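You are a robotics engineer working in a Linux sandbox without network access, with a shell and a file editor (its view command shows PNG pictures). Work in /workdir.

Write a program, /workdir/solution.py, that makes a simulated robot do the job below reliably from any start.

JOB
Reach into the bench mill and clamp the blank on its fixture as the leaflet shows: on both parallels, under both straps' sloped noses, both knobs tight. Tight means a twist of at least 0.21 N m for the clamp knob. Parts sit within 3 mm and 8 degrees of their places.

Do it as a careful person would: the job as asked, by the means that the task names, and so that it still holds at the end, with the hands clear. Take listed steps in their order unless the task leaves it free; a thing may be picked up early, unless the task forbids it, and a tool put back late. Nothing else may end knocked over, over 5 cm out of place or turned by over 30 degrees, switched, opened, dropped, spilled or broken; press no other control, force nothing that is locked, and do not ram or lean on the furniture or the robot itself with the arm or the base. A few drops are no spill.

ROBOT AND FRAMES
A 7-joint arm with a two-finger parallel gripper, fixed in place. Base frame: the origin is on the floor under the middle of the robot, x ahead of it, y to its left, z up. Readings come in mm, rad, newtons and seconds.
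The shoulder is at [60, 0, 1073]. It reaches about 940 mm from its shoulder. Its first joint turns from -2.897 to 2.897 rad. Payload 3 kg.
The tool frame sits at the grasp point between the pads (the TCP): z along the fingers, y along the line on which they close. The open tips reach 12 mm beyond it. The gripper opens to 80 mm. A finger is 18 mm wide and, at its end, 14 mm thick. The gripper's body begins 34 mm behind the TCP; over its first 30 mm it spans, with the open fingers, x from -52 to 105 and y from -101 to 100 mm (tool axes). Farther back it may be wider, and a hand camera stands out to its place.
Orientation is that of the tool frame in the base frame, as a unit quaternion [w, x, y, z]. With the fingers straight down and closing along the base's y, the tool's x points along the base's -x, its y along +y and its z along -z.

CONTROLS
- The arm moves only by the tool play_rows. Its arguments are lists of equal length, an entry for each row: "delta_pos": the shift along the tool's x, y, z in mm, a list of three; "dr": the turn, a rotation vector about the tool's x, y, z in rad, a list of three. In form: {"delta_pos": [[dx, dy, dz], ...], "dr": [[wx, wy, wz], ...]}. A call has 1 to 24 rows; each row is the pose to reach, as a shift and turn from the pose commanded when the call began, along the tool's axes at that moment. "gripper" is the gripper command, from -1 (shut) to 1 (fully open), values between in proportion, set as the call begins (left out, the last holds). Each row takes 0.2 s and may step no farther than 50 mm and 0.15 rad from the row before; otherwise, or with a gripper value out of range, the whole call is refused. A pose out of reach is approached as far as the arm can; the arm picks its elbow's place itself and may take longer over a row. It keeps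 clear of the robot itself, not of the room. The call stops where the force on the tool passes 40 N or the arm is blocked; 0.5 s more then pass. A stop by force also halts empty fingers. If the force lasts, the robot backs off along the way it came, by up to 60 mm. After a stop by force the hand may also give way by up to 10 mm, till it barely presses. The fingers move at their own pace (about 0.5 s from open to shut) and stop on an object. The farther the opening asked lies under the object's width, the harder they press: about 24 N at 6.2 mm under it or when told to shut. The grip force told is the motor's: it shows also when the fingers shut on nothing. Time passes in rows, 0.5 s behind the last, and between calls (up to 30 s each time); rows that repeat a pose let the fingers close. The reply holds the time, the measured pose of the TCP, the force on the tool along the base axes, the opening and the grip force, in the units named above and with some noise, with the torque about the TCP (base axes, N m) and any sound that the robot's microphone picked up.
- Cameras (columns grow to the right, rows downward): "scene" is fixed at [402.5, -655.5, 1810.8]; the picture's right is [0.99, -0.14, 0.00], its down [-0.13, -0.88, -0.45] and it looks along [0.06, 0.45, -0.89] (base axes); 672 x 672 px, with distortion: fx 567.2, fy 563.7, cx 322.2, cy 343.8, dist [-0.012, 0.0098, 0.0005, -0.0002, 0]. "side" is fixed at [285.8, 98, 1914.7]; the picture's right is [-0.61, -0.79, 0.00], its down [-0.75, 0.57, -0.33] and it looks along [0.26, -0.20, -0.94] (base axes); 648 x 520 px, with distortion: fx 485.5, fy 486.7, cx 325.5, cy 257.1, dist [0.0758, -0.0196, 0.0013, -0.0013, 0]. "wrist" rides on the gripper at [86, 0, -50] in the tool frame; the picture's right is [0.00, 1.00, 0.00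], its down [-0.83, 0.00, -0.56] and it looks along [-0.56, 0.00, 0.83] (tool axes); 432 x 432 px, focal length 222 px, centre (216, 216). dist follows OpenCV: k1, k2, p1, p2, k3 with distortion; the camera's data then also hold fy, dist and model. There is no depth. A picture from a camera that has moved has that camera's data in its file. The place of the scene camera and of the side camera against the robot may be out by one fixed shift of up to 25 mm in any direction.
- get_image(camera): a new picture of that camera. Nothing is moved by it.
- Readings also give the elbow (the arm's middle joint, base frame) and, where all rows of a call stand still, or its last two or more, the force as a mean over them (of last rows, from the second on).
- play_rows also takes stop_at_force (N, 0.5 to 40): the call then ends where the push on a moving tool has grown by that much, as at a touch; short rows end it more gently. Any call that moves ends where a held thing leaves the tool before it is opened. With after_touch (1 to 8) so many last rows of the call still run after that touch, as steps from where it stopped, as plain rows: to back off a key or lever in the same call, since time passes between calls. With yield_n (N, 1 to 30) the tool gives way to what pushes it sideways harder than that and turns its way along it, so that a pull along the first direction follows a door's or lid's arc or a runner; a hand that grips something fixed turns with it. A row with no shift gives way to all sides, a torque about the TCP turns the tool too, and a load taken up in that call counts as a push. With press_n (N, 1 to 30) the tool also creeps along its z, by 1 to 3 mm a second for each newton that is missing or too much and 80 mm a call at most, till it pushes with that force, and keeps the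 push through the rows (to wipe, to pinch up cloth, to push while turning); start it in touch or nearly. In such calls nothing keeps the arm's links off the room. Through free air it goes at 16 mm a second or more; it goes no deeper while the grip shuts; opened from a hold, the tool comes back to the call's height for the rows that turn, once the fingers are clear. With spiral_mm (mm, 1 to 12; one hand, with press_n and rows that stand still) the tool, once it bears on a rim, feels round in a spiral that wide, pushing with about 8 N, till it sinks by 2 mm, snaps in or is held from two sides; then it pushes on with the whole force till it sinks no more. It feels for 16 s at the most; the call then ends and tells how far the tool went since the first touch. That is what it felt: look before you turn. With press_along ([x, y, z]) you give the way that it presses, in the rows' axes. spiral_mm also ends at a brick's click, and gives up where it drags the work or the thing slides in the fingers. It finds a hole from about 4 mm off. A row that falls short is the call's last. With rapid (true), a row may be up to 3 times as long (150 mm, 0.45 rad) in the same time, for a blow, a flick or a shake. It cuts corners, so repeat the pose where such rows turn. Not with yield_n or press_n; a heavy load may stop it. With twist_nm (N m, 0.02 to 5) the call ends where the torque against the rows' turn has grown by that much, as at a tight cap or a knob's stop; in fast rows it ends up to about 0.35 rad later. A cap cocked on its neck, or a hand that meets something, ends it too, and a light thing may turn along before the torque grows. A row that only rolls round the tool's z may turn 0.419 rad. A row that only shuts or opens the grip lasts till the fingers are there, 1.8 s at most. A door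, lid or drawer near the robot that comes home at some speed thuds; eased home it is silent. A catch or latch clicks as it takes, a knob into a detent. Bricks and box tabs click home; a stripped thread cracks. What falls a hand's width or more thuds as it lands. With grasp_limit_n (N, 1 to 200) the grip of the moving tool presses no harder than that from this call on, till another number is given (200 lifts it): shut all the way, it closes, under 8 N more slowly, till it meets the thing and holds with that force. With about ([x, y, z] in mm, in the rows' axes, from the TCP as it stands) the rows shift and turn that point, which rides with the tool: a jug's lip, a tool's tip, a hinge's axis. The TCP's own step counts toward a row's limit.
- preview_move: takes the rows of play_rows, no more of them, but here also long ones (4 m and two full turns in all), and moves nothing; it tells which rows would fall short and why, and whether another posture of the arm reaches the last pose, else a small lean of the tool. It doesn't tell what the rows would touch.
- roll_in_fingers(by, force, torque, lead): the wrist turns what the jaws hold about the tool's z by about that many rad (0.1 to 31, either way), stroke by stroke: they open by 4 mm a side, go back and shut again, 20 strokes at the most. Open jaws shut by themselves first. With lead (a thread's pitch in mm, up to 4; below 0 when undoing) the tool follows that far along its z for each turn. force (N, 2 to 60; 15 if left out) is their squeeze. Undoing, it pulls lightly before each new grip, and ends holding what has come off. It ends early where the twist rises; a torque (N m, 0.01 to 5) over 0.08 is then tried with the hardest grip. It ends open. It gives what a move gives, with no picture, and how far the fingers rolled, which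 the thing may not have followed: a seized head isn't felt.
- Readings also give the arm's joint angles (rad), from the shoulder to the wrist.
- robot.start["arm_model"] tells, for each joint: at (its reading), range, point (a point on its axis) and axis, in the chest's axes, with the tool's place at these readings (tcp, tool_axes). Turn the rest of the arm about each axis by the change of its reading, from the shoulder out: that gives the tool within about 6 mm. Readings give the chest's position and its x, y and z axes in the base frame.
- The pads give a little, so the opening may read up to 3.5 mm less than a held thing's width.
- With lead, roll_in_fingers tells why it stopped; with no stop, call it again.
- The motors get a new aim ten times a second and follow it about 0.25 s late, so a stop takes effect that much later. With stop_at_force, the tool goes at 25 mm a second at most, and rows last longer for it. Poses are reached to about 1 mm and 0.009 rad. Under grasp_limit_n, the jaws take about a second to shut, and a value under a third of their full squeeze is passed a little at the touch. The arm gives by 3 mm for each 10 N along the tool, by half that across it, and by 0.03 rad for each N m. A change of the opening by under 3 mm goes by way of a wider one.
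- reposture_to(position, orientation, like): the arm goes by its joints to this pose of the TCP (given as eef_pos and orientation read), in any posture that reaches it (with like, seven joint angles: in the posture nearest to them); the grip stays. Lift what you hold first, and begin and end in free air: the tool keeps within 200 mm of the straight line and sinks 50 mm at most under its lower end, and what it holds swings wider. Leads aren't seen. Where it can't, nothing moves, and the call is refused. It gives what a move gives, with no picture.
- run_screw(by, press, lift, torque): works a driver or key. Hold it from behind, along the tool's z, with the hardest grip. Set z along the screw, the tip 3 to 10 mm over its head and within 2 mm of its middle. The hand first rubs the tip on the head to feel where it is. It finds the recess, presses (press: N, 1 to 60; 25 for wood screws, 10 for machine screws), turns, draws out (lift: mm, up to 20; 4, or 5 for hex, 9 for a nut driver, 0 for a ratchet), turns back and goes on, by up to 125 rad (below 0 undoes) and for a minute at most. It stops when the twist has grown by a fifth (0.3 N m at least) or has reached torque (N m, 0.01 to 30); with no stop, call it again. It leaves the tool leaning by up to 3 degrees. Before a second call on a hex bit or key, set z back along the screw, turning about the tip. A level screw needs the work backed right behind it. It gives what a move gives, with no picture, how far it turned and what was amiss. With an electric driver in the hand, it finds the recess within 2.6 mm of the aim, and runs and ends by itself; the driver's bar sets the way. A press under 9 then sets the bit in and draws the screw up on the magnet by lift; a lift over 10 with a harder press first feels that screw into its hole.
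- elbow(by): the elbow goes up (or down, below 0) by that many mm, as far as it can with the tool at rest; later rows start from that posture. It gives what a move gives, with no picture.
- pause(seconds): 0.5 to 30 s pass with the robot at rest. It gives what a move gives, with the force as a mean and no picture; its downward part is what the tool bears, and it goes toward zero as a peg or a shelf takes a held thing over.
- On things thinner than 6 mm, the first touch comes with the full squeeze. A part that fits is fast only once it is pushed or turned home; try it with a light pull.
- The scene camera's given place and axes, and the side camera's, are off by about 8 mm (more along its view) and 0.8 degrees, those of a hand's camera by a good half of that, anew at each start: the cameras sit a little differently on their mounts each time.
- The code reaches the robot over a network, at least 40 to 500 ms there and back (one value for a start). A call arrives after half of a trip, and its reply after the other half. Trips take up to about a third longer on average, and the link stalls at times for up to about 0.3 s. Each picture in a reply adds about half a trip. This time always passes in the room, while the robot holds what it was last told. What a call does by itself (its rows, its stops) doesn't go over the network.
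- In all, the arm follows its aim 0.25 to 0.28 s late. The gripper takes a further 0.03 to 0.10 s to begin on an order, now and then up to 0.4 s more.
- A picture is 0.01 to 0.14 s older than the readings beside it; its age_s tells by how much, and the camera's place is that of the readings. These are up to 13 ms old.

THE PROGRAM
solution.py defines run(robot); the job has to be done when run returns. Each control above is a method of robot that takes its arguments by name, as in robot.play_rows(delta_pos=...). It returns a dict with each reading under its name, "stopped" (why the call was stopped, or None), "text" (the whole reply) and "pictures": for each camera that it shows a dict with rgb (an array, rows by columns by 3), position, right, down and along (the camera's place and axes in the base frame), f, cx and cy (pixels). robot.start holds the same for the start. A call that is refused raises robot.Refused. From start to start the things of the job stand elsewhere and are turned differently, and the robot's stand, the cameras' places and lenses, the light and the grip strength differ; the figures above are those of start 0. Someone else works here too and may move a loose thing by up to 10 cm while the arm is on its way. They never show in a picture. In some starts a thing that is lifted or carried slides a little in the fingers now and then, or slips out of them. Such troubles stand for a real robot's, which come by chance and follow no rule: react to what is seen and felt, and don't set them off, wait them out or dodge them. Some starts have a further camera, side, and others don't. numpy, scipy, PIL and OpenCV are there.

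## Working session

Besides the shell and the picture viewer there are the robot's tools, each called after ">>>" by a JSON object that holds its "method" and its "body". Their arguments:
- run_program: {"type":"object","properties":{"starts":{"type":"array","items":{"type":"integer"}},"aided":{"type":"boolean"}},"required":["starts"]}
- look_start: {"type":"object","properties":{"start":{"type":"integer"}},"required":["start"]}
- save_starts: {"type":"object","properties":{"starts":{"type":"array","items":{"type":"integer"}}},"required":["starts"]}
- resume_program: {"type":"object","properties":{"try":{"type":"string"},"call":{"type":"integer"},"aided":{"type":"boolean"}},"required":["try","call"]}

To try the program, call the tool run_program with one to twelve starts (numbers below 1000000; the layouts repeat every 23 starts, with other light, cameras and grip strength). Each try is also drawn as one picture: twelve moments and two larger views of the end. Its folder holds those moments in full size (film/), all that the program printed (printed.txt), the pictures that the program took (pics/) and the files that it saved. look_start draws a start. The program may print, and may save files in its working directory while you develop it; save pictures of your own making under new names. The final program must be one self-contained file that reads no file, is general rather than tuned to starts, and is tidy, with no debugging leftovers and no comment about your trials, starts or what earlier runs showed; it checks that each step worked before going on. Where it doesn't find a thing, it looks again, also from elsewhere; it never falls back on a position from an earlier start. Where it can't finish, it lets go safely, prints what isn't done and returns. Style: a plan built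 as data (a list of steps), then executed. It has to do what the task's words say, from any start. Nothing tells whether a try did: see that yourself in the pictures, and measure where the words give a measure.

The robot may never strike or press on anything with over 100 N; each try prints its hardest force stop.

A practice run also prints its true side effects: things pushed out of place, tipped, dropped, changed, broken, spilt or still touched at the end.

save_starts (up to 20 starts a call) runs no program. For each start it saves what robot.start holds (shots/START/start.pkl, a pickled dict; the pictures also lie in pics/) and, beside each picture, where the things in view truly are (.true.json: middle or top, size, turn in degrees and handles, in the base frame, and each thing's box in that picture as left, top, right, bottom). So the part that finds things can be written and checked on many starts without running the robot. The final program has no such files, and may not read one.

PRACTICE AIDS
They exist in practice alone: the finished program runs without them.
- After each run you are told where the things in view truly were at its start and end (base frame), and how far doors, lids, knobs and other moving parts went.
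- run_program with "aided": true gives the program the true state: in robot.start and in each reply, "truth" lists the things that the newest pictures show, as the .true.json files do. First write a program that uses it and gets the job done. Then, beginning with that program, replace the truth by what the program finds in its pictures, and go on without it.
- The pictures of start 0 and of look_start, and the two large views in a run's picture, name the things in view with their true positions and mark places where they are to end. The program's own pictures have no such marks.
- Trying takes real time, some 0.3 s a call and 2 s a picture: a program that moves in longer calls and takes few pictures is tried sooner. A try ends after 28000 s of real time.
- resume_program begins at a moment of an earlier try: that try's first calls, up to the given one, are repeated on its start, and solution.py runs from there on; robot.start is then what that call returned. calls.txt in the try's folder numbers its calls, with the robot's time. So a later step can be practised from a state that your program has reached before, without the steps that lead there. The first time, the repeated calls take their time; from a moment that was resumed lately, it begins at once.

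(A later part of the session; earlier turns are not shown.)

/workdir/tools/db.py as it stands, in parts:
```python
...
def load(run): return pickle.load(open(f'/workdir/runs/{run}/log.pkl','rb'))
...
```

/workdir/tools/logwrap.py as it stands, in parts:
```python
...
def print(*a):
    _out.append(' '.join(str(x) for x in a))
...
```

```bash
cd /workdir && cut -c1-150 runs/041_start159/out.txt
```

```text
fixture at [ 579.9 -226.3  839.7], turned -45.0 degrees, from 7 views
done: the fixture found
done: the parts looked for
seat parallel [-15. 405. -88.] [17.  0.  5.] 8 w 12.0 t 50.8
   refined [-0.3 -0.9 -0. ] [ 0. -0.  1.] 0.81
   gripped True 11.7 31.0
   lowered [-0.3 -0.6 -0. ] [ 0.2 -0.2  0.1] [0.5, 0.5, -2.6]
   seen [ 0.4 -0.5 -0.6] [-1.6 -0.2  0.2] 0.68
seat parallel [-78. 326. -88.] [-17.   0.   5.] 9 w 12.0 t 92.2
   refined [-0.6  0.8  0. ] [ 0.  -0.  -0.2] 0.46
   gripped True 11.5 30.8
   lowered [ 0.1 -0.   7.4] [ 0.2 -0.2 -0.2] [-0.2, 0.1, -2.1]
   #79 play_rows stopped in row 3: it sank and bears again, or is held from two sides ['the tool went since the first touch: [-0.3, 0.3, -0.1]']
   seen [-0.3  0.2 -0.9] [-1.2 -0.9  0.2] 0.65
done: both parallels in their pockets
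drag blank [-103.  257.  -89.] [-77. 332. -89.] 47 w 0.0 t 148.8
   refined [ 0.1 -0.4  0. ] [0.  0.  0.5] 0.61
seat blank [-79. 324. -89.] [ 0.  0. 28.] 1 w 48.0 t 176.8
   refined [ 0.6 -0.2  0. ] [-0.   0.  -0.3] 0.83
   gripped True 47.8 30.8
   lowered [0.1 0.5 0.2] [-0.  -0.1 -0.2] [0.9, -0.9, -2.6]
   seen [-0.2  0.4 -0.1] [-0.6 -0.   0.5] 0.74
done: the blank on the parallels
seat strap [ -60. -398.  -93.] [ 0. 62. 46.] 9 w 24.0 t 222.4
   refined [ 0.6 -0.6 -0. ] [-0.   0.   0.8] 0.84
   gripped True 24.0 30.6
   lowered [-0.2  0.5 -0.4] [ 0.1  0.  -0.1] [-0.2, -0.1, -0.5]
   seen [-0.4  0.5 -0.4] [ 0.7 -0.  -0.3] 0.72
drag strap [-149. -290.  -93.] [-123. -320.  -93.] 48 w 0.0 t 270.8
   refined [ 0.6  0.1 -0. ] [-0.   0.   0.8] 0.83
seat strap [-123. -319.  -93.] [  0. -62.  46.] 11 w 24.0 t 298.7
   refined [-0.3 -0.3  0. ] [ 0. -0. -0.] 0.76
   gripped True 24.0 31.0
   lowered [ 0.1 -0.5 -0.2] [ 0.  -0.1 -0.2] [0.6, 0.0, 0.7]
   seen [ 0.2 -0.3 -0.5] [-0.5 -0.1 -0.2] 0.69
done: both straps on their studs, noses on the blank
carry knob [-125. -228.  -87.] [ -80. -320.  -87.] 16 w 32.0 t 339.5
   refined [-0. -0.  0.] [-0. -0. -0.] 0.6
   gripped True 31.2 31.4
   lowered [-0.5  0.7 -0.1] [-0.1  0.2 -0.2] [-0.9, 0.4, -0.1]
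seat knob [ -81. -320.  -87.] [ 0. 62. 65.] 7 w 32.0 t 374.7
   refined [-0.2 -0.3  0. ] [ 0.  -0.   3.4] 0.66
   gripped True 31.4 30.8
   lowered [-0.1 -0.1  7.2] [ 0.2  0.1 -0.2] [0.0, 0.2, -0.6]
   started [-0.8 62.  75. ]
   #233 roll_in_fingers  ['fingers rolled: 2.967', 'strokes: 2']
   #236 roll_in_fingers  ['fingers rolled: 2.967', 'strokes: 2']
   #239 roll_in_fingers  ['fingers rolled: 2.95', 'strokes: 2']
   #242 roll_in_fingers  ['fingers rolled: 2.95', 'strokes: 2']
   #245 roll_in_fingers  ['fingers rolled: 2.932', 'strokes: 2']
   #248 roll_in_fingers  ['fingers rolled: 2.95', 'strokes: 2']
   #251 roll_in_fingers  ['fingers rolled: 2.95', 'strokes: 2']
   #254 roll_in_fingers  ['fingers rolled: 2.932', 'strokes: 2']
   #257 roll_in_fingers  ['fingers rolled: 2.932', 'strokes: 2']
   #260 roll_in_fingers  ['fingers rolled: 2.932', 'strokes: 2']
   #263 roll_in_fingers the twist at the wrist rose to the torque asked for ['fingers rolled: 2.199', 'strokes: 3']
a knob bears a twist of 0.40 N m
   seen [-0.2 -0.2 -0.1] [ 0.4 -0.3 -1.4] 0.73
carry knob [ 158. -304.  -88.] [  80. -400.  -87.] 19 w 32.0 t 573.9
   refined [ 0.6 -0.7  0. ] [ 0.  -0.  -0.4] 0.65
   gripped True 31.3 31.0
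   lowered [-0.  -0.6  0.1] [ 0.2 -0.   0.1] [-0.5, -0.6, 1.2]
seat knob [  80. -401.  -87.] [  0. -62.  65.] 7 w 32.0 t 605.3
   refined [0.2 0.3 0. ] [ 0.  -0.   1.4] 0.87
   gripped True 31.3 31.4
   lowered [-0.1 -0.1  7.7] [-0.   0.  -0.1] [0.0, -2.0, -4.2]
   started [  1.1 -62.7  78.7]
   #318 roll_in_fingers  ['fingers rolled: 2.985', 'strokes: 2']
   #321 roll_in_fingers  ['fingers rolled: 3.002', 'strokes: 2']
   #324 roll_in_fingers  ['fingers rolled: 3.002', 'strokes: 2']
   #327 roll_in_fingers  ['fingers rolled: 2.985', 'strokes: 2']
   #330 roll_in_fingers  ['fingers rolled: 3.002', 'strokes: 2']
   #333 roll_in_fingers  ['fingers rolled: 3.002', 'strokes: 2']
   #336 roll_in_fingers  ['fingers rolled: 3.002', 'strokes: 2']
   #339 roll_in_fingers  ['fingers rolled: 3.002', 'strokes: 2']
   #342 roll_in_fingers  ['fingers rolled: 3.002', 'strokes: 2']
   #345 roll_in_fingers  ['fingers rolled: 3.002', 'strokes: 2']
   #348 roll_in_fingers the twist at the wrist rose to the torque asked for ['fingers rolled: 1.955', 'strokes: 3']
a knob bears a twist of 0.49 N m
   seen [-0.2  0.   0.4] [ 0.4 -0.2 -0. ] 0.77
done: both knobs tight
done: the hand clear
```

>>> {"method": "run_program", "body": {"starts": [160,161,162,163,164,165,167,168,170,171,172,173], "aided": true}}

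```text
start 160: the program ran to its end; ended at 1085 s after 396 calls; force stops 0; side effects: none; picture: runs/042_start160/film.png
truly, at the start (base frame, mm): short blank middle [863.0, 351.0, 751.0], turned 40.0 degrees; clamp strap middle [218.0, -314.0, 747.0], turned -29.0 degrees; clamp strap middle [527.0, -339.0, 747.0], turned -45.0 degrees; clamp knob middle [398.0, -84.0, 752.0], turned 110.0 degrees; clamp knob middle [617.0, -437.0, 752.0], turned 136.0 degrees
truly, at the end (base frame, mm): short blank middle [651.0, -85.0, 868.0], turned 45.0 degrees; clamp strap middle [694.0, -41.0, 886.0], turned 45.0 degrees; short parallel middle [639.0, -72.0, 845.0], turned -135.0 degrees; clamp strap middle [606.0, -129.0, 886.0], turned -135.0 degrees; clamp knob middle [694.0, -41.0, 905.0], turned -56.0 degrees; clamp knob middle [607.0, -129.0, 905.0], turned 23.0 degrees
done: the hand clear

start 161: the program ran to its end; ended at 921 s after 389 calls; force stops 0; side effects: none; picture: runs/042_start161/film.png
truly, at the start (base frame, mm): short blank middle [879.0, 141.0, 751.0], turned 82.0 degrees; short parallel middle [767.0, 29.0, 752.0], turned 105.0 degrees; clamp strap middle [473.0, -425.0, 747.0], turned -67.0 degrees; short parallel middle [852.0, -26.0, 752.0], turned -50.0 degrees; clamp strap middle [294.0, -351.0, 747.0], turned -55.0 degrees; clamp knob middle [533.0, -505.0, 752.0], turned -101.0 degrees; clamp knob middle [523.0, -603.0, 752.0], turned -39.0 degrees
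truly, at the end (base frame, mm): short blank middle [651.0, -226.0, 868.0], turned 45.0 degrees; short parallel middle [663.0, -238.0, 845.0], turned 45.0 degrees; clamp strap middle [608.0, -269.0, 886.0], turned -135.0 degrees; short parallel middle [639.0, -214.0, 845.0], turned -135.0 degrees; clamp strap middle [694.0, -183.0, 886.0], turned 45.0 degrees; clamp knob middle [607.0, -270.0, 905.0], turned 125.0 degrees; clamp knob middle [694.0, -182.0, 905.0], turned 152.0 degrees
done: the hand clear

start 162: the program ran to its end; ended at 980 s after 437 calls; force stops 0; side effects: none; picture: runs/042_start162/film.png
truly, at the start (base frame, mm): short blank middle [365.0, 699.0, 751.0], turned -86.0 degrees; short parallel middle [359.0, 518.0, 752.0], turned 93.0 degrees; clamp strap middle [473.0, 83.0, 747.0], turned -152.0 degrees; short parallel middle [485.0, 667.0, 752.0], turned 61.0 degrees; clamp strap middle [555.0, 147.0, 747.0], turned -149.0 degrees; clamp knob middle [631.0, -19.0, 752.0], turned -152.0 degrees; clamp knob middle [640.0, 91.0, 752.0], turned 105.0 degrees
truly, at the end (base frame, mm): short blank middle [519.0, 400.0, 868.0], turned -90.0 degrees; short parallel middle [537.0, 400.0, 845.0], turned 90.0 degrees; clamp strap middle [519.0, 339.0, 886.0], turned -90.0 degrees; short parallel middle [503.0, 400.0, 845.0], turned 90.0 degrees; clamp strap middle [520.0, 462.0, 886.0], turned 90.0 degrees; clamp knob middle [520.0, 462.0, 905.0], turned 155.0 degrees; clamp knob middle [520.0, 338.0, 905.0], turned 51.0 degrees
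done: the hand clear

start 163: the program ran to its end; ended at 820 s after 347 calls; force stops 0; side effects: none; picture: runs/042_start163/film.png
truly, at the start (base frame, mm): short blank middle [405.0, 693.0, 751.0], turned -43.0 degrees; short parallel middle [420.0, 598.0, 752.0], turned 151.0 degrees; clamp strap middle [357.0, 23.0, 747.0], turned -42.0 degrees; short parallel middle [296.0, 669.0, 752.0], turned 141.0 degrees; clamp strap middle [483.0, 91.0, 747.0], turned 178.0 degrees; clamp knob middle [323.0, 88.0, 752.0], turned 6.0 degrees; clamp knob middle [429.0, -128.0, 752.0], turned -27.0 degrees
truly, at the end (base frame, mm): short blank middle [469.0, 350.0, 868.0], turned -90.0 degrees; short parallel middle [453.0, 350.0, 845.0], turned 90.0 degrees; clamp strap middle [470.0, 411.0, 886.0], turned 90.0 degrees; short parallel middle [487.0, 350.0, 845.0], turned 90.0 degrees; clamp strap middle [471.0, 288.0, 886.0], turned -90.0 degrees; clamp knob middle [470.0, 288.0, 905.0], turned -10.0 degrees; clamp knob middle [470.0, 412.0, 905.0], turned 175.0 degrees
done: the hand clear

start 164: the program ran to its end; ended at 883 s after 354 calls; force stops 0; side effects: none; picture: runs/042_start164/film.png
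truly, at the start (base frame, mm): short blank middle [512.0, 699.0, 751.0], turned 18.0 degrees; short parallel middle [575.0, 497.0, 752.0], turned -116.0 degrees; clamp strap middle [669.0, -26.0, 747.0], turned 77.0 degrees; short parallel middle [437.0, 599.0, 752.0], turned -60.0 degrees; clamp strap middle [518.0, -45.0, 747.0], turned -2.0 degrees; clamp knob middle [409.0, -64.0, 752.0], turned 47.0 degrees; clamp knob middle [411.0, 15.0, 752.0], turned -75.0 degrees
truly, at the end (base frame, mm): short blank middle [571.0, 250.0, 868.0], turned 90.0 degrees; short parallel middle [553.0, 250.0, 845.0], turned 90.0 degrees; clamp strap middle [570.0, 312.0, 886.0], turned 90.0 degrees; short parallel middle [587.0, 250.0, 845.0], turned -90.0 degrees; clamp strap middle [570.0, 190.0, 886.0], turned -89.0 degrees; clamp knob middle [570.0, 312.0, 905.0], turned -17.0 degrees; clamp knob middle [570.0, 188.0, 905.0], turned -179.0 degrees
done: the hand clear

start 165: the program ran to its end; ended at 877 s after 374 calls; force stops 0; side effects: none; picture: runs/042_start165/film.png
truly, at the start (base frame, mm): short blank middle [594.0, -192.0, 751.0], turned 130.0 degrees; short parallel middle [766.0, -357.0, 752.0], turned 133.0 degrees; clamp strap middle [65.0, -691.0, 747.0], turned 39.0 degrees; short parallel middle [478.0, -239.0, 752.0], turned -145.0 degrees; clamp strap middle [244.0, -771.0, 747.0], turned 146.0 degrees; clamp knob middle [176.0, -581.0, 752.0], turned 24.0 degrees; clamp knob middle [144.0, -778.0, 752.0], turned 34.0 degrees
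truly, at the end (base frame, mm): short blank middle [474.0, -474.0, 868.0], turned 45.0 degrees; short parallel middle [486.0, -485.0, 845.0], turned -135.0 degrees; clamp strap middle [518.0, -430.0, 886.0], turned 45.0 degrees; short parallel middle [461.0, -462.0, 845.0], turned -135.0 degrees; clamp strap middle [430.0, -518.0, 886.0], turned -135.0 degrees; clamp knob middle [517.0, -430.0, 905.0], turned -137.0 degrees; clamp knob middle [430.0, -518.0, 905.0], turned -171.0 degrees
done: the hand clear

start 167: the program ran to its end; ended at 863 s after 340 calls; force stops 0; side effects: none; picture: runs/042_start167/film.png
truly, at the start (base frame, mm): short blank middle [835.0, -420.0, 751.0], turned 110.0 degrees; short parallel middle [714.0, -521.0, 752.0], turned 81.0 degrees; clamp strap middle [71.0, -385.0, 747.0], turned 168.0 degrees; short parallel middle [684.0, -344.0, 752.0], turned -171.0 degrees; clamp strap middle [162.0, -649.0, 747.0], turned 145.0 degrees; clamp knob middle [-22.0, -663.0, 752.0], turned 22.0 degrees; clamp knob middle [128.0, -523.0, 752.0], turned -28.0 degrees
truly, at the end (base frame, mm): short blank middle [401.0, -520.0, 868.0], turned 180.0 degrees; short parallel middle [399.0, -503.0, 845.0], turned 180.0 degrees; clamp strap middle [340.0, -520.0, 886.0], turned -180.0 degrees; short parallel middle [400.0, -537.0, 845.0], turned -180.0 degrees; clamp strap middle [462.0, -520.0, 886.0], turned 0.0 degrees; clamp knob middle [462.0, -520.0, 905.0], turned -127.0 degrees; clamp knob middle [338.0, -520.0, 905.0], turned -172.0 degrees
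done: the hand clear

start 168: the program ran to its end; ended at 945 s after 383 calls; force stops 0; side effects: none; picture: runs/042_start168/film.png
truly, at the start (base frame, mm): short blank middle [556.0, 720.0, 751.0], turned -19.0 degrees; short parallel middle [482.0, 521.0, 752.0], turned 52.0 degrees; clamp strap middle [395.0, 148.0, 747.0], turned 82.0 degrees; short parallel middle [630.0, 501.0, 752.0], turned 7.0 degrees; clamp strap middle [547.0, -126.0, 747.0], turned -76.0 degrees; clamp knob middle [462.0, -72.0, 752.0], turned -12.0 degrees; clamp knob middle [628.0, -10.0, 752.0], turned -66.0 degrees
truly, at the end (base frame, mm): short blank middle [570.0, 250.0, 868.0], turned -91.0 degrees; short parallel middle [587.0, 251.0, 845.0], turned 90.0 degrees; clamp strap middle [570.0, 189.0, 886.0], turned -90.0 degrees; short parallel middle [553.0, 250.0, 845.0], turned 90.0 degrees; clamp strap middle [570.0, 313.0, 886.0], turned 90.0 degrees; clamp knob middle [570.0, 312.0, 905.0], turned -152.0 degrees; clamp knob middle [570.0, 188.0, 905.0], turned 145.0 degrees
done: the hand clear

start 170: the program ran to its end; ended at 955 s after 378 calls; force stops 0; side effects: none; picture: runs/042_start170/film.png
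truly, at the start (base frame, mm): short blank middle [193.0, 843.0, 751.0], turned 58.0 degrees; short parallel middle [390.0, 751.0, 752.0], turned 37.0 degrees; clamp strap middle [740.0, 273.0, 747.0], turned 64.0 degrees; short parallel middle [259.0, 751.0, 752.0], turned -145.0 degrees; clamp strap middle [366.0, 419.0, 747.0], turned 137.0 degrees; clamp knob middle [644.0, 189.0, 752.0], turned 11.0 degrees; clamp knob middle [719.0, 201.0, 752.0], turned -40.0 degrees
truly, at the end (base frame, mm): short blank middle [509.0, 509.0, 868.0], turned -45.0 degrees; short parallel middle [497.0, 498.0, 845.0], turned -45.0 degrees; clamp strap middle [465.0, 553.0, 886.0], turned 135.0 degrees; short parallel middle [522.0, 521.0, 845.0], turned 135.0 degrees; clamp strap middle [553.0, 466.0, 886.0], turned -45.0 degrees; clamp knob middle [553.0, 465.0, 905.0], turned 172.0 degrees; clamp knob middle [465.0, 553.0, 905.0], turned 126.0 degrees
done: the hand clear

start 171: the program ran to its end; ended at 830 s after 329 calls; force stops 0; side effects: none; picture: runs/042_start171/film.png
truly, at the start (base frame, mm): short blank middle [-10.0, 787.0, 751.0], turned -12.0 degrees; short parallel middle [-90.0, 675.0, 752.0], turned 14.0 degrees; clamp strap middle [530.0, 274.0, 747.0], turned 120.0 degrees; short parallel middle [89.0, 677.0, 752.0], turned 99.0 degrees; clamp strap middle [682.0, 285.0, 747.0], turned 56.0 degrees; clamp knob middle [471.0, 101.0, 752.0], turned 146.0 degrees; clamp knob middle [451.0, 247.0, 752.0], turned 116.0 degrees
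truly, at the end (base frame, mm): short blank middle [297.0, 510.0, 868.0], turned -45.0 degrees; short parallel middle [309.0, 521.0, 845.0], turned -45.0 degrees; clamp strap middle [341.0, 466.0, 886.0], turned -45.0 degrees; short parallel middle [286.0, 497.0, 845.0], turned 135.0 degrees; clamp strap middle [254.0, 552.0, 886.0], turned 135.0 degrees; clamp knob middle [341.0, 465.0, 905.0], turned -73.0 degrees; clamp knob middle [253.0, 553.0, 905.0], turned 2.0 degrees
done: the hand clear

start 172: the program ran to its end; ended at 874 s after 362 calls; force stops 0; side effects: none; picture: runs/042_start172/film.png
truly, at the start (base frame, mm): short blank middle [938.0, -42.0, 751.0], turned -81.0 degrees; short parallel middle [850.0, 4.0, 752.0], turned 6.0 degrees; clamp strap middle [358.0, -365.0, 747.0], turned -61.0 degrees; short parallel middle [877.0, -174.0, 752.0], turned -52.0 degrees; clamp strap middle [305.0, -557.0, 747.0], turned -171.0 degrees; clamp knob middle [423.0, -474.0, 752.0], turned -18.0 degrees; clamp knob middle [535.0, -558.0, 752.0], turned -142.0 degrees
truly, at the end (base frame, mm): short blank middle [651.0, -297.0, 868.0], turned -135.0 degrees; short parallel middle [663.0, -309.0, 845.0], turned 45.0 degrees; clamp strap middle [607.0, -341.0, 886.0], turned -135.0 degrees; short parallel middle [639.0, -285.0, 845.0], turned -135.0 degrees; clamp strap middle [693.0, -253.0, 886.0], turned 45.0 degrees; clamp knob middle [694.0, -253.0, 905.0], turned -158.0 degrees; clamp knob middle [607.0, -341.0, 905.0], turned 44.0 degrees
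done: the hand clear

start 173: the program ran to its end; ended at 1026 s after 424 calls; force stops 0; side effects: none; picture: runs/042_start173/film.png
truly, at the start (base frame, mm): short blank middle [500.0, 731.0, 751.0], turned -12.0 degrees; short parallel middle [560.0, 570.0, 752.0], turned -26.0 degrees; clamp strap middle [496.0, 38.0, 747.0], turned -17.0 degrees; short parallel middle [622.0, 564.0, 752.0], turned -93.0 degrees; clamp strap middle [439.0, 130.0, 747.0], turned 40.0 degrees; clamp knob middle [573.0, 34.0, 752.0], turned 29.0 degrees; clamp knob middle [716.0, -28.0, 752.0], turned -70.0 degrees
truly, at the end (base frame, mm): short blank middle [620.0, 300.0, 868.0], turned -90.0 degrees; short parallel middle [637.0, 299.0, 845.0], turned -90.0 degrees; clamp strap middle [620.0, 238.0, 886.0], turned -90.0 degrees; short parallel middle [603.0, 301.0, 845.0], turned -90.0 degrees; clamp strap middle [621.0, 362.0, 886.0], turned 90.0 degrees; clamp knob middle [620.0, 362.0, 905.0], turned -97.0 degrees; clamp knob middle [620.0, 238.0, 905.0], turned 145.0 degrees
done: the hand clear
```

```bash
cd /workdir && for d in runs/042_*; do echo "$d: $(grep -o 'twist of [0-9.]*' $d/out.txt | cut -d' ' -f3 | xargs) | started $(grep started $d/out.txt | awk '{print $NF}' | xargs) | lost $(grep LOST $d/out.txt | xargs) | $(grep -c -E 'NOT SEATED|given up|not there' $d/out.txt) | knoblow $(grep -c 'lowered .*' $d/out.txt)"; done
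cat > /tmp/t2.py <<'EOF'
from db import *
for run in sorted(glob.glob('/workdir/runs/042_*')):
    log=load(run.split('/')[-1]); out=[]
    for i,(n,kw,r) in enumerate(log):
        if n=='play_rows' and kw.get('stop_at_force')==9 or (n=='play_rows' and i>1 and log[i-1][1].get('press_n')==4):
            p0=[x[2] for x in log[:i] if isinstance(x[2],dict) and 'eef_pos' in x[2]][-1]
            out.append((kw.get('stop_at_force'),bool(r['stopped']),round(r['eef_pos'][2]-p0['eef_pos'][2],1),r['wrist_force'][2]))
    print(run[-3:],out)
EOF
cd tools && OMP_NUM_THREADS=1 PYTHONPATH=$PYTHONPATH:. timeout 500 python3 /tmp/t2.py
```

```text
runs/042_start160: 0.40 0.43 | started ] 75.7] | lost  | 1 | knoblow 11
runs/042_start161: 0.38 0.40 | started 77.4] 77.8] | lost  | 1 | knoblow 10
runs/042_start162: 0.54 0.45 | started 77.3] 77.7] | lost LOST blank at [-158. 265. -52.] | 1 | knoblow 11
runs/042_start163: 0.49 0.42 | started 77.7] 77.6] | lost  | 0 | knoblow 8
runs/042_start164: 0.40 0.46 | started 77.6] 77.8] | lost  | 0 | knoblow 8
runs/042_start165: 0.44 0.44 | started 74.8] 82.4] | lost  | 0 | knoblow 10
runs/042_start167: 0.39 0.43 | started 78.2] 82.2] | lost  | 0 | knoblow 9
runs/042_start168: 0.42 0.45 | started 77.4] 78.1] | lost  | 0 | knoblow 9
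runs/042_start170: 0.44 0.44 | started 78.6] 78.7] | lost LOST blank at [-71. 280. 126.] LOST blank at [-80. 386. -10.] | 0 | knoblow 8
runs/042_start171: 0.40 0.39 | started 77.3] 78.5] | lost  | 0 | knoblow 8
runs/042_start172: 0.47 0.43 | started 81.1] 75.4] | lost  | 0 | knoblow 8
runs/042_start173: 0.41 0.43 | started 77.8] 75.5] | lost  | 0 | knoblow 11
160 [(9, True, 0.0, -1.1), (9, True, 0.0, -0.3)]
161 [(9, True, 0.0, -0.6), (9, True, 0.0, -0.9)]
162 [(9, True, 0.0, -0.1), (9, True, 0.0, -1.0)]
163 [(9, True, 0.0, 0.2), (9, True, 0.0, -1.8)]
164 [(9, True, 0.0, -1.1), (9, True, 0.0, -0.7)]
165 [(9, True, 0.0, -0.3), (9, True, 0.0, -1.4)]
167 [(9, True, 0.0, -1.7), (9, True, 0.0, -0.8)]
168 [(9, True, 0.0, -0.3), (9, True, 0.0, -2.0)]
170 [(9, True, 0.0, -2.3), (9, True, 0.0, -0.1)]
171 [(9, True, 0.0, -0.6), (9, True, 0.0, 0.1)]
172 [(9, True, 0.0, 0.0), (9, True, 0.0, -1.5)]
173 [(9, True, 0.0, -0.7), (9, True, 0.0, -1.6)]
```

```bash
cd /workdir && sed -n '/def feel/,/def press/p' src/e_arm.py; cat > /tmp/t2.py <<'EOF'
from db import *
for run in ('042_start165','042_start172','042_start167'):
    log=load(run)
    for i,(n,kw,r) in enumerate(log):
        if n=='play_rows' and kw.get('stop_at_force')==9:
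            for k in range(i-2,i+3):
                n,kw,r=log[k]
                print(run[-3:],k,n,{a:b for a,b in kw.items() if a not in('delta_pos','dr')},len(kw.get('dr',[])),np.round(kw.get('delta_pos',[0])[-1],1),r['eef_pos'],r['wrist_force'],r['width'],(r['stopped'] or '')[:70])
            print()
EOF
cd tools && OMP_NUM_THREADS=1 PYTHONPATH=$PYTHONPATH:. timeout 500 python3 /tmp/t2.py
```

```text
    def feel(self, goal, pace, force=4.0):
        """Move slowly toward goal, up to a touch. Tells whether something was touched."""
        return not self.line(goal, pace, stop_at_force=force)

    def press(self, path, force, **options):
165 259 play_rows {'stop_at_force': 4.0} 11 [ 0.1 -0.  15. ] [517.6, -430.2, 914.7] [-0.3, 0.1, 0.2] 31.5 stopped in row 4: the force on the tool changed by as much as was aske
165 260 play_rows {'press_n': 4, 'press_along': [0.0037558812785489543, -0.0018135417510668555, 0.9999913021732428]} 24 [-0.3  0.1  0. ] [517.4, -429.9, 914.3] [0.8, -0.5, 3.0] 31.5 
165 261 play_rows {'stop_at_force': 9} 15 [ -0.1  -0.  -20. ] [517.4, -429.9, 914.3] [1.2, 0.4, -0.3] 31.5 stopped in row 5: the force on the tool changed by as much as was aske
165 262 play_rows {'gripper': 0.1875} 3 [ 0.  0. -0.] [517.4, -429.9, 914.3] [0.2, -0.1, -0.4] 47.6 
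165 263 play_rows {} 13 [ 0.  0. -0.] [517.4, -430.0, 914.1] [-0.3, -0.3, -0.3] 47.6 

165 324 play_rows {'stop_at_force': 4.0} 12 [ 0.  0. 15.] [429.8, -517.6, 922.6] [-0.3, -0.4, 0.4] 31.2 stopped in row 4: the force on the tool changed by as much as was aske
165 325 play_rows {'press_n': 4, 'press_along': [0.0014684053089316536, 0.0011765407251948798, 0.9999982297673186]} 24 [ 0.   0.1 -0. ] [429.7, -517.6, 921.9] [-0.4, 0.9, 5.6] 31.2 
165 326 play_rows {'stop_at_force': 9} 15 [ -0.   0. -20.] [429.7, -517.6, 921.9] [-0.3, 0.2, -1.4] 31.2 stopped in row 6: the force on the tool changed by as much as was aske
165 327 play_rows {'gripper': 0.18000000000000016} 3 [0. 0. 0.] [429.7, -517.6, 921.9] [-0.4, 0.0, -0.9] 47.3 
165 328 play_rows {} 13 [0. 0. 0.] [429.4, -517.2, 922.3] [0.2, -1.7, 0.0] 47.3 

172 224 play_rows {'stop_at_force': 4.0} 12 [-0.  0. 15.] [694.5, -253.5, 922.1] [-0.1, 0.9, 0.9] 31.1 stopped in row 6: the force on the tool changed by as much as was aske
172 225 play_rows {'press_n': 4, 'press_along': [-0.0016061797031263017, 0.0018395615408035879, 0.9999970180956034]} 24 [-0.9 -0.5 -0. ] [694.4, -253.1, 921.5] [-3.1, -0.6, 3.8] 31.1 
172 226 play_rows {'stop_at_force': 9} 15 [ -0.  -0. -20.] [694.4, -253.1, 921.5] [0.6, -0.1, 0.0] 31.1 stopped in row 6: the force on the tool changed by as much as was aske
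172 227 play_rows {'gripper': 0.1775} 3 [0. 0. 0.] [694.2, -251.8, 921.6] [0.3, -0.7, -1.0] 47.2 
172 228 play_rows {} 13 [0. 0. 0.] [695.3, -252.1, 922.2] [0.5, 0.2, 0.1] 47.2 

172 312 play_rows {'stop_at_force': 4.0} 11 [ 0.  0. 15.] [606.7, -341.1, 916.3] [-1.1, -0.2, 0.2] 31.7 stopped in row 4: the force on the tool changed by as much as was aske
172 313 play_rows {'press_n': 4, 'press_along': [0.0025358510555101754, 0.0015451606031177546, 0.9999955909593472]} 24 [-0.9 -0.5  0. ] [606.5, -340.3, 915.8] [-3.4, 1.0, 4.2] 31.7 
172 314 play_rows {'stop_at_force': 9} 15 [ -0.1  -0.  -20. ] [606.5, -340.3, 915.8] [-1.2, -1.2, -1.5] 31.7 stopped in row 6: the force on the tool changed by as much as was aske
172 315 play_rows {'gripper': 0.19250000000000012} 3 [0. 0. 0.] [607.5, -340.4, 915.8] [0.1, 0.9, 0.4] 47.7 
172 316 play_rows {} 13 [0. 0. 0.] [607.6, -340.5, 916.2] [0.2, 0.1, -0.5] 47.7 

167 221 play_rows {'stop_at_force': 4.0} 12 [-0.1 -0.  15. ] [461.9, -520.5, 919.3] [-0.2, -0.5, 0.5] 31.4 stopped in row 4: the force on the tool changed by as much as was aske
167 222 play_rows {'press_n': 4, 'press_along': [-0.005739528954507943, -0.001077139293445244, 0.9999829486437868]} 24 [-1.   0.3 -0. ] [462.0, -519.4, 918.4] [-0.4, 2.0, 4.5] 31.4 
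167 223 play_rows {'stop_at_force': 9} 15 [  0.1  -0.  -20. ] [462.0, -519.4, 918.4] [0.0, 0.2, -1.7] 31.4 stopped in row 6: the force on the tool changed by as much as was aske
167 224 play_rows {'gripper': 0.18500000000000005} 3 [-0.  0.  0.] [461.9, -519.4, 918.4] [0.4, 0.5, -0.3] 47.4 
167 225 play_rows {} 13 [-0.  0.  0.] [461.5, -519.4, 918.7] [-0.5, -1.2, 0.4] 47.4 

167 288 play_rows {'stop_at_force': 4.0} 12 [-0.1 -0.  15. ] [338.0, -520.1, 923.2] [0.7, 0.5, 0.5] 31.2 stopped in row 5: the force on the tool changed by as much as was aske
167 289 play_rows {'press_n': 4, 'press_along': [-0.0062163814262660615, -4.367997108180671e-05, 0.9999806771603252]} 24 [0.1 0.2 0. ] [338.0, -520.3, 922.4] [1.3, 4.0, 3.0] 31.2 
167 290 play_rows {'stop_at_force': 9} 15 [  0.1  -0.  -20. ] [338.0, -520.3, 922.4] [2.6, 0.3, -0.8] 31.2 stopped in row 6: the force on the tool changed by as much as was aske
167 291 play_rows {'gripper': 0.18000000000000016} 3 [0. 0. 0.] [337.1, -521.1, 922.4] [-0.9, 0.0, 0.6] 47.2 
167 292 play_rows {} 13 [0. 0. 0.] [336.9, -521.3, 922.8] [-0.2, -0.9, -0.7] 47.2 
```

```bash
cd /workdir && cat src/e_arm.py && sed -n 60,200p src/c_mill.py
```

```text
# -------------------------------------------------------------------------------------------------------------- the arm

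STRETCHED_ELBOW = 0.5
JOINT_ROOM = 0.06
TURN_PACE, ROLL_PACE = 0.125, 0.25


class Chain:
    """The arm's kinematics, for many postures at once."""

    def __init__(self, start):
        model, chest = start["arm_model"], np.array(start["chest position"], float)
        self.at, self.limits = np.array(model["at"]), np.array(model["range"])
        self.limits[3, 0] = STRETCHED_ELBOW
        self.points, self.axes = np.array(model["point"]) + chest, unit(np.array(model["axis"]))
        self.tool = pose(model["tcp"] + chest, Rotation.from_matrix(np.transpose(model["tool_axes"])).as_rotvec())

    def forward(self, postures):
        """The tool's poses, and a point on and the direction of each joint's axis."""
        frame, points, axes = np.tile(np.eye(4), (len(postures), 1, 1)), [], []
        for point, axis, angle in zip(self.points, self.axes, (postures - self.at).T):
            points.append(frame[:, :3, :3] @ point + frame[:, :3, 3])
            axes.append(frame[:, :3, :3] @ axis)
            frame[:, :3, :3] = frame[:, :3, :3] @ Rotation.from_rotvec(angle[:, None] * axis).as_matrix()
            frame[:, :3, 3] = points[-1] - frame[:, :3, :3] @ point
        return frame @ self.tool, np.stack(points, 1), np.stack(axes, 1)

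    def misses(self, postures, goals):
        """How far the tool is from each goal, and how fast each joint changes that."""
        tool, points, axes = self.forward(postures)
        turn = Rotation.from_matrix(goals[:, :3, :3] @ tool[:, :3, :3].transpose(0, 2, 1)).as_rotvec()
        rates = np.concatenate([np.cross(axes, tool[:, None, :3, 3] - points) / 300, axes], 2)
        return np.hstack([(goals - tool)[:, :3, 3] / 300, turn]), rates

    def bearing(self, positions):
        return np.arctan2(*(positions[..., :2] - self.points[0, :2]).T[::-1])

    def solve(self, goals):
        """Postures with the elbow up for these poses, and the room (rad) to the nearest joint limit.

        For a pose out of reach the room is well below 0.
        """
        goals = np.array(goals).reshape(-1, 4, 4)
        heading = np.arctan2(-goals[:, 0, 1], goals[:, 1, 1])
        middle, free = self.limits[6].mean(), [0, 1, 3, 4, 5, 6]
        postures = np.tile([0, 0.4, 0, 1.7, 0, 1.0, 0], (len(goals), 1))
        postures[:, 0] = self.bearing(goals[:, :3, 3])
        postures[:, 6] = (postures[:, 0] - heading - middle + np.pi) % (2 * np.pi) - np.pi + middle
        for _ in range(18):
            error, rates = self.misses(postures, goals)
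            if abs(error).max() < 1e-4:
                break
            rates = rates[:, free]
            step = np.linalg.solve(rates @ rates.transpose(0, 2, 1) + 1e-3 * np.eye(6), rates @ error[..., None])
            postures[:, free] += np.clip(step[..., 0], -0.3, 0.3)
            postures[:, 3] = np.maximum(postures[:, 3], STRETCHED_ELBOW)
        room = np.minimum(postures - self.limits[:, 0], self.limits[:, 1] - postures).min(1)
        error = abs(error).max(1)
        return postures, np.where(error < 1e-3, room, -0.07 - error)

    def track(self, posture, path):
        """The postures of an arm that follows a path of the tool with the least motion of its joints."""
        found = []
        for goal in path:
            (error,), (rates,) = self.misses(posture[None], goal[None])
            step = np.linalg.pinv(rates.T) @ error
            free = (posture + step > self.limits[:, 0]) & (posture + step < self.limits[:, 1])
            posture = posture + np.linalg.pinv(rates.T * free, 0.01) @ error
            found.append(posture)
        return np.array(found)


HAND_BODY = np.vstack([box_points((-21, 21), (-101, 101), (-36, -36), 7),
                       box_points((-23, 23), (-102, 102), (-46, -58), 16),
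                       box_points((-31, 31), (-103, 103), (-70, -105), 25),
                       box_points((-30, 30), (-100, 100), (-125, -165), 40),
                       box_points((-52, -32), (-26, 26), (-46, -104), 13),
                       apply(CAMERA_IN_TOOL, box_points((-14, 14), (-12, 12), (-24, -6), 7)),
                       np.linspace((35, 0, -85), (78, 0, -58), 6)])
FINGER = np.vstack([box_points((-9, 9), (0, 14), (-8, 12), 5), box_points((-10, 10), (7, 26), (-36, -20), 8)])
BENCH_TOP = box((-220, 450), (-760, 760), (BENCH - 30, BENCH))
MILL_BODY = [box((-150, 400), (-210, 210), (BENCH, -50)),
             box((-150, -134), (-210, 210), (BENCH, -20)),
             box((180, 400), (-200, 200), (-60, 372)),
             solid(extruded([(185, 372), (240, 810), (400, 810), (400, 372)], (-213, 213))),
             *both_sides(extruded([(-135, -60), (-135, -20), (190, 372), (400, 372), (400, -60)], (194, 210)),
                         bevels=lattice([-0.544], (-0.707, 0.707), [0.451])),
             *both_sides(extruded([(103, 240), (123, 240), (195, 565), (220, 565)], (175, 195)))]
FIXTURE_BODY = [box((-80, 80), (-150, 150), (-60, -16)),
                box((-55, 55), (-115, 115), (-20, 0)),
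                *both_sides(lattice((-4, 4), (STUD_Y - 4, STUD_Y + 4), (0, STUD_TOP))),
                *both_sides(lattice((-17, 17), (78, 95), (0, 47))),
                *both_sides(lattice((-4, 4), (41, 49), (0, 28))),
                *both_sides(lattice((25, 33), (24, 32), (0, 28))),
                *both_sides(lattice((-33, -25), (24, 32), (0, 28)))]
BACK_OF_BENCH = solid(np.vstack([lattice((330, 600), [-210], (BENCH, 100)), lattice((240, 600), [-760], (BENCH, 100))]))
ROOM_FOR_LEAFLET = solid(apply(mill_pose([185, 230, BENCH, 0.45]), LEAFLET_BODY * (1, 1.3, 1)))


def hand_points(opening):
    finger = FINGER + opening / 2 * Y
    return np.vstack([HAND_BODY, finger, finger * (1, -1, 1)])


def gaps(frames, points, solids, enough=10.0):
    """How far points that ride with a frame stay from the solids (up to `enough`), for each of its poses."""
    frames = np.reshape(frames, (-1, 4, 4))
    found = np.full(len(frames), float(enough))
    bounds = apply_each(frames, lattice(*zip(points.min(0), points.max(0))))
    for planes in solids:
        near = np.flatnonzero((bounds @ planes[:, :3].T + planes[:, 3]).min(1).max(1) < found)
        for some in np.array_split(near, len(near) // 8 + 1) if len(near) else ():
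            local = planes @ frames[some]
            found[some] = np.minimum(found[some], (local[..., :3] @ points.T + local[..., 3:]).max(1).min(1))
    return found


def arm_gaps(chain, mill, postures, solids):
    """How far the wrist and forearm stay from the solids (mill's frame), for each posture."""
    tool, points, axes = chain.forward(postures)
    elbow, wrist, side = points[:, 3], points[:, 5], axes[:, 5]
    balls = [(tool[:, :3, 3] - back * tool[:, :3, 2], 48) for back in (135, 170, 205, 245)]
    balls += [(wrist + share * (elbow - wrist), 58) for share in (0, 0.5, 0.7, 0.9)]
    balls += [(wrist + share * (elbow - wrist) + out * side, radius)
              for share, out, radius in ((0, 80, 52), (0.15, 86, 42), (0.33, 55, 52))]
    return np.min([distance(apply(inverse(mill), centre), solids) - radius for centre, radius in balls], 0)


class Arm:
    """Moves the robot to poses in the base frame and keeps its latest readings."""

    def __init__(self, robot):
        self.robot, self.chain = robot, Chain(robot.start)
        self.mount, self.aim, self.held_width = np.zeros(6), np.eye(4), 0.0
        self.gains = white_balance(robot.start["pictures"]["wrist"])
        self.note(robot.start)
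        self.aim = self.tool

    def note(self, reply):
        w, *vector = reply["orientation"]
        self.tool = pose(reply["eef_pos"], Rotation.from_quat([*vector, w]).as_rotvec())
        self.reply, self.opening, self.joints = reply, reply["width"], np.array(reply["joint angles"])
        gap, angle = apart(self.aim, self.tool)
        if "lies on the row's line" in (reply["stopped"] or "") and angle < 0.02:
            self.aim = shifted(self.aim, self.tool[:3, 3] - self.aim[:3, 3])
        elif reply["stopped"] or gap > 4 or angle > 0.025:
            self.aim = self.tool
        if self.held_width and (self.opening < self.held_width - 5 or "left the tool" in (reply["stopped"] or "")):
            raise Lost
        return reply

    def as_picture(self, camera, data):
        if camera != "wrist":
            return Picture(data)
        return Picture(data, self.tool[:3, 3], self.mount, self.opening, self.gains)

    def look(self, camera="wrist"):
        return self.as_picture(camera, self.robot.get_image(camera=camera)["pictures"][camera])

    def rows(self, poses, **options):
        steps = [inverse(self.aim) @ goal for goal in poses]
        self.aim = poses[-1]
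        return self.note(self.robot.play_rows(delta_pos=[step[:3, 3].tolist() for step in steps],
                                              dr=[turn_of(step).tolist() for step in steps], **options))

    def follow(self, path, **options):
        """Pass through these poses, one a row, and come to rest. Tells whether nothing stopped the move."""
        path = np.array([*path, path[-1]])
        return not any(self.rows(rows, **options)["stopped"] for rows in np.array_split(path, (len(path) + 23) // 24))

    def line(self, goal, pace=25.0, **options):
        """Move straight to goal by `pace` mm a row."""
        step = inverse(self.aim) @ goal
        count = int(np.max(np.divide(apart(self.aim, goal), (pace, TURN_PACE)))) + 1
        return self.follow(self.aim @ shares_of(step, np.arange(1, count + 1) / count), **options)

    def roll(self, angle):
        """Turn about the tool's own axis."""
        return self.follow(self.aim @ about(Z, np.linspace(0, angle, int(abs(angle) / ROLL_PACE) + 2)[1:]))

    def swing(self, first, second, pace=40.0):
        """Take the way that the tool takes as the joints go evenly from one posture to another."""
        rough = self.chain.forward(np.linspace(first, second, 21))[0]
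        count = int(20 * np.max(np.divide([apart(*pair) for pair in zip(rough, rough[1:])], (pace, TURN_PACE)))) + 1
        path = self.chain.forward(np.linspace(first, second, count + 1))[0]
        return self.follow((path @ shares_of(inverse(path[0]) @ self.aim, np.linspace(1, 0, count + 1)))[1:])

    def settle(self, posture):
        """Bring the elbow back to where a posture has it; the tool ends where it is."""
        *vector, w = Rotation.from_matrix(self.aim[:3, :3]).as_quat().tolist()
        with contextlib.suppress(self.robot.Refused):
            self.note(self.robot.reposture_to(position=self.aim[:3, 3].tolist(), orientation=[w, *vector],
                                              like=posture.tolist()))

    def feel(self, goal, pace, force=4.0):
        """Move slowly toward goal, up to a touch. Tells whether something was touched."""
        return not self.line(goal, pace, stop_at_force=force)

    def press(self, path, force, **options):
        """Follow these poses while pressing downward."""
        reply = self.rows(path, press_n=force, press_along=(-Z @ self.aim[:3, :3]).tolist(), **options)
        self.aim = self.tool
        return reply

    def grip(self, opening, **options):
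        self.held_width = 0.0
        self.rows([self.aim] * 3, gripper=float(np.clip(opening / 40 - 1, -1, 1)), **options)


    places[:, 3] += np.arctan2(places[:, 1], places[:, 0])
    scores = score(places)
    best = places[scores.argmax()]
    rival = scores[np.hypot(*(places - best)[:, :2].T) > 120].max()
    near = best + lattice(range(-40, 41, 5), range(-40, 41, 5), [0], np.radians(range(-6, 7)))
    scores = score(near)
    if scores.max() < max(20, 1.25 * rival):
        return None
    return np.average(near, axis=0, weights=np.exp(scores - scores.max()))


def fixture_edges(eye, fine):
    """The edges of the table and plate, and if `fine` of the pockets, pins and studs, seen from eye."""
    edges = []
    for out, side in ((X, Y), (-X, Y), (Y, X), (-Y, X)):
        count = 40 if side is Y else 20
        middle, half = out * (80, 150, 0) - 16 * Z, side * (80, 150, 0)
        edges.append(line_edge(middle - half, middle + half, -out, count))
        middle, half = out * (55, 115, 0), side * (55, 115, 0)
        beyond = (eye - middle) @ out
        if not 0 < beyond < 0.2 * eye[2]:
            edges.append(line_edge(middle - half, middle + half, -out if beyond > 0 else out, count))
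        for pocket in (POCKET_X * X, -POCKET_X * X) if fine else ():
            middle, half = pocket + out * (6.7, 38.8, 0), side * (6.7, 38.8, 0)
            if (middle - eye) @ out > 0.15 * eye[2]:
                edges.append(line_edge(middle - half, middle + half, out, 20 if side is Y else 5))
    if fine:
        pins = np.vstack([lattice([-28.7, 28.7], [-28, 28], [28]), lattice([0], [-44.7, 44.7], [28])])
        edges += [circle_edge(pin, 2.0, False, 10) for pin in pins]
        edges += [circle_edge(np.array([0, y, STUD_TOP]), 3.0, False, 16) for y in (-STUD_Y, STUD_Y)]
    return np.vstack(edges)


def mill_pose(place):
    return pose(place[:3], place[3] * Z)


def search_fixture(picture, place, span, yaw_span):
    """The place near a given one at which the outlines of the table and plate meet the most contrast."""
    edges = fixture_edges(apply(inverse(mill_pose(place)), picture.eye()), False)[::2]
    across = edge_pixels(picture, mill_pose(place), edges)[1]
    grain = np.linalg.norm(picture.eye() - place[:3]) / picture.focal[0]
    soft = cv2.GaussianBlur(np.log(picture.grey + 20), (0, 0), 1.3)
    slope_y, slope_x = np.gradient(soft)
    steps = np.arange(-span, span + 1, 2 * grain)
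    turns = np.arange(-yaw_span, yaw_span + 0.001, 0.015)
    best = []
    for rise, turn in itertools.product((-8, -4, 0, 4, 8), turns):
        places = place + lattice(steps, steps, [rise], [turn])
        pixels = picture.project(spread_out(places, edges[:, :3]))
        usable = picture.holds(pixels) & (pixels[..., 1] < FINGER_ROW)
        column, row = np.moveaxis(np.where(usable[..., None], pixels + 0.5, 0).astype(int), -1, 0)
        slope = slope_x[row, column] * across[:, 0] + slope_y[row, column] * across[:, 1]
        scores = (np.clip(slope, -0.02, 0.08) * usable).sum(1)
        best.append((scores.max(), places[scores.argmax()]))
    return max(best, key=lambda entry: entry[0])[1]


def match_fixture(picture, place, reach, fine):
    """Model points, the pixels where the picture shows them, their normals, and the share found."""
    frame = mill_pose(place)
    edges = fixture_edges(apply(inverse(frame), picture.eye()), fine)
    at, across, along = edge_pixels(picture, frame, edges)
    offset, clear = steepest(profiles(picture.grey, at, across, along, reach), 2.0)
    usable = picture.holds(at) & (at[:, 1] < FINGER_ROW)
    keep = clear & usable
    share = (keep & (abs(offset) < 0.8)).sum() / max(usable.sum(), 60)
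    return edges[keep, :3], (at + offset[:, None] * across)[keep], across[keep], share


def fit_fixture(pictures, places, mount):
    """Fit the mill's place and the hand camera's mount (changed in place) to all pictures at once.

    `places` are first guesses, one for each picture. Gives the place and each picture's share of
    edges that lie where the fit puts them.
    """
    place = places[-1]
    for stage, (reach, fine) in enumerate(((4, False), (3, False), (2, True), (1.5, True))):
        found = [match_fixture(picture, guess if stage == 0 else place, reach, fine)
                 for picture, guess in zip(pictures, places)]

        def misses(values):
            frame = mill_pose(values[6:])
            return np.concatenate([((picture.project(apply(frame, points), values[:6]) - pixels) * across).sum(1)
                                   for picture, (points, pixels, across, _) in zip(pictures, found)])

        values = np.r_[mount, place]
        for scale in (6, 1.5) if stage == 0 else (0.4,):
            values = robust_fit(misses, values, np.r_[np.zeros(6), place], np.r_[MOUNT_SPREAD, 20, 20, 20, 0.1], scale)
        mount[:], place = values[:6], values[6:]
    return place, [match_fixture(picture, place, 2, True)[3] for picture in pictures]


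LEAFLET_WIDTH, LEAFLET_SLOPE = 440.0, np.array([138, 0, 266])
LEAFLET_BODY = extruded([(-8, 0), (132, 272), (270, 0)], (-10, LEAFLET_WIDTH + 10))


def find_leaflet(picture, mill, otherwise):
    """The leaflet's stand as a solid in the mill's frame, if the picture shows it."""
    rim = [(0, y, 0) for y in range(10, 400, 25)] + [share * LEAFLET_SLOPE for share in (0.05, 0.1, 0.15, 0.2, 0.25)]
    inward = np.array([0.03 * LEAFLET_SLOPE] * 16 + [8 * Y] * 5)
    places = lattice(range(120, 300, 6), range(220, 400, 6), [BENCH], np.radians(range(0, 46, 2)))
    green = cv2.GaussianBlur((picture.greenness > 0.11).astype(np.float32), (0, 0), 1.5)
    inside, outside = (sample(green, picture.project(apply(mill, spread_out(places, rim + side * inward))))
                       for side in (1, -1))
    scores = (outside - inside).mean(1)
    return solid(apply(mill_pose(places[scores.argmax()]), LEAFLET_BODY)) if scores.max() > 0.5 else otherwise
```

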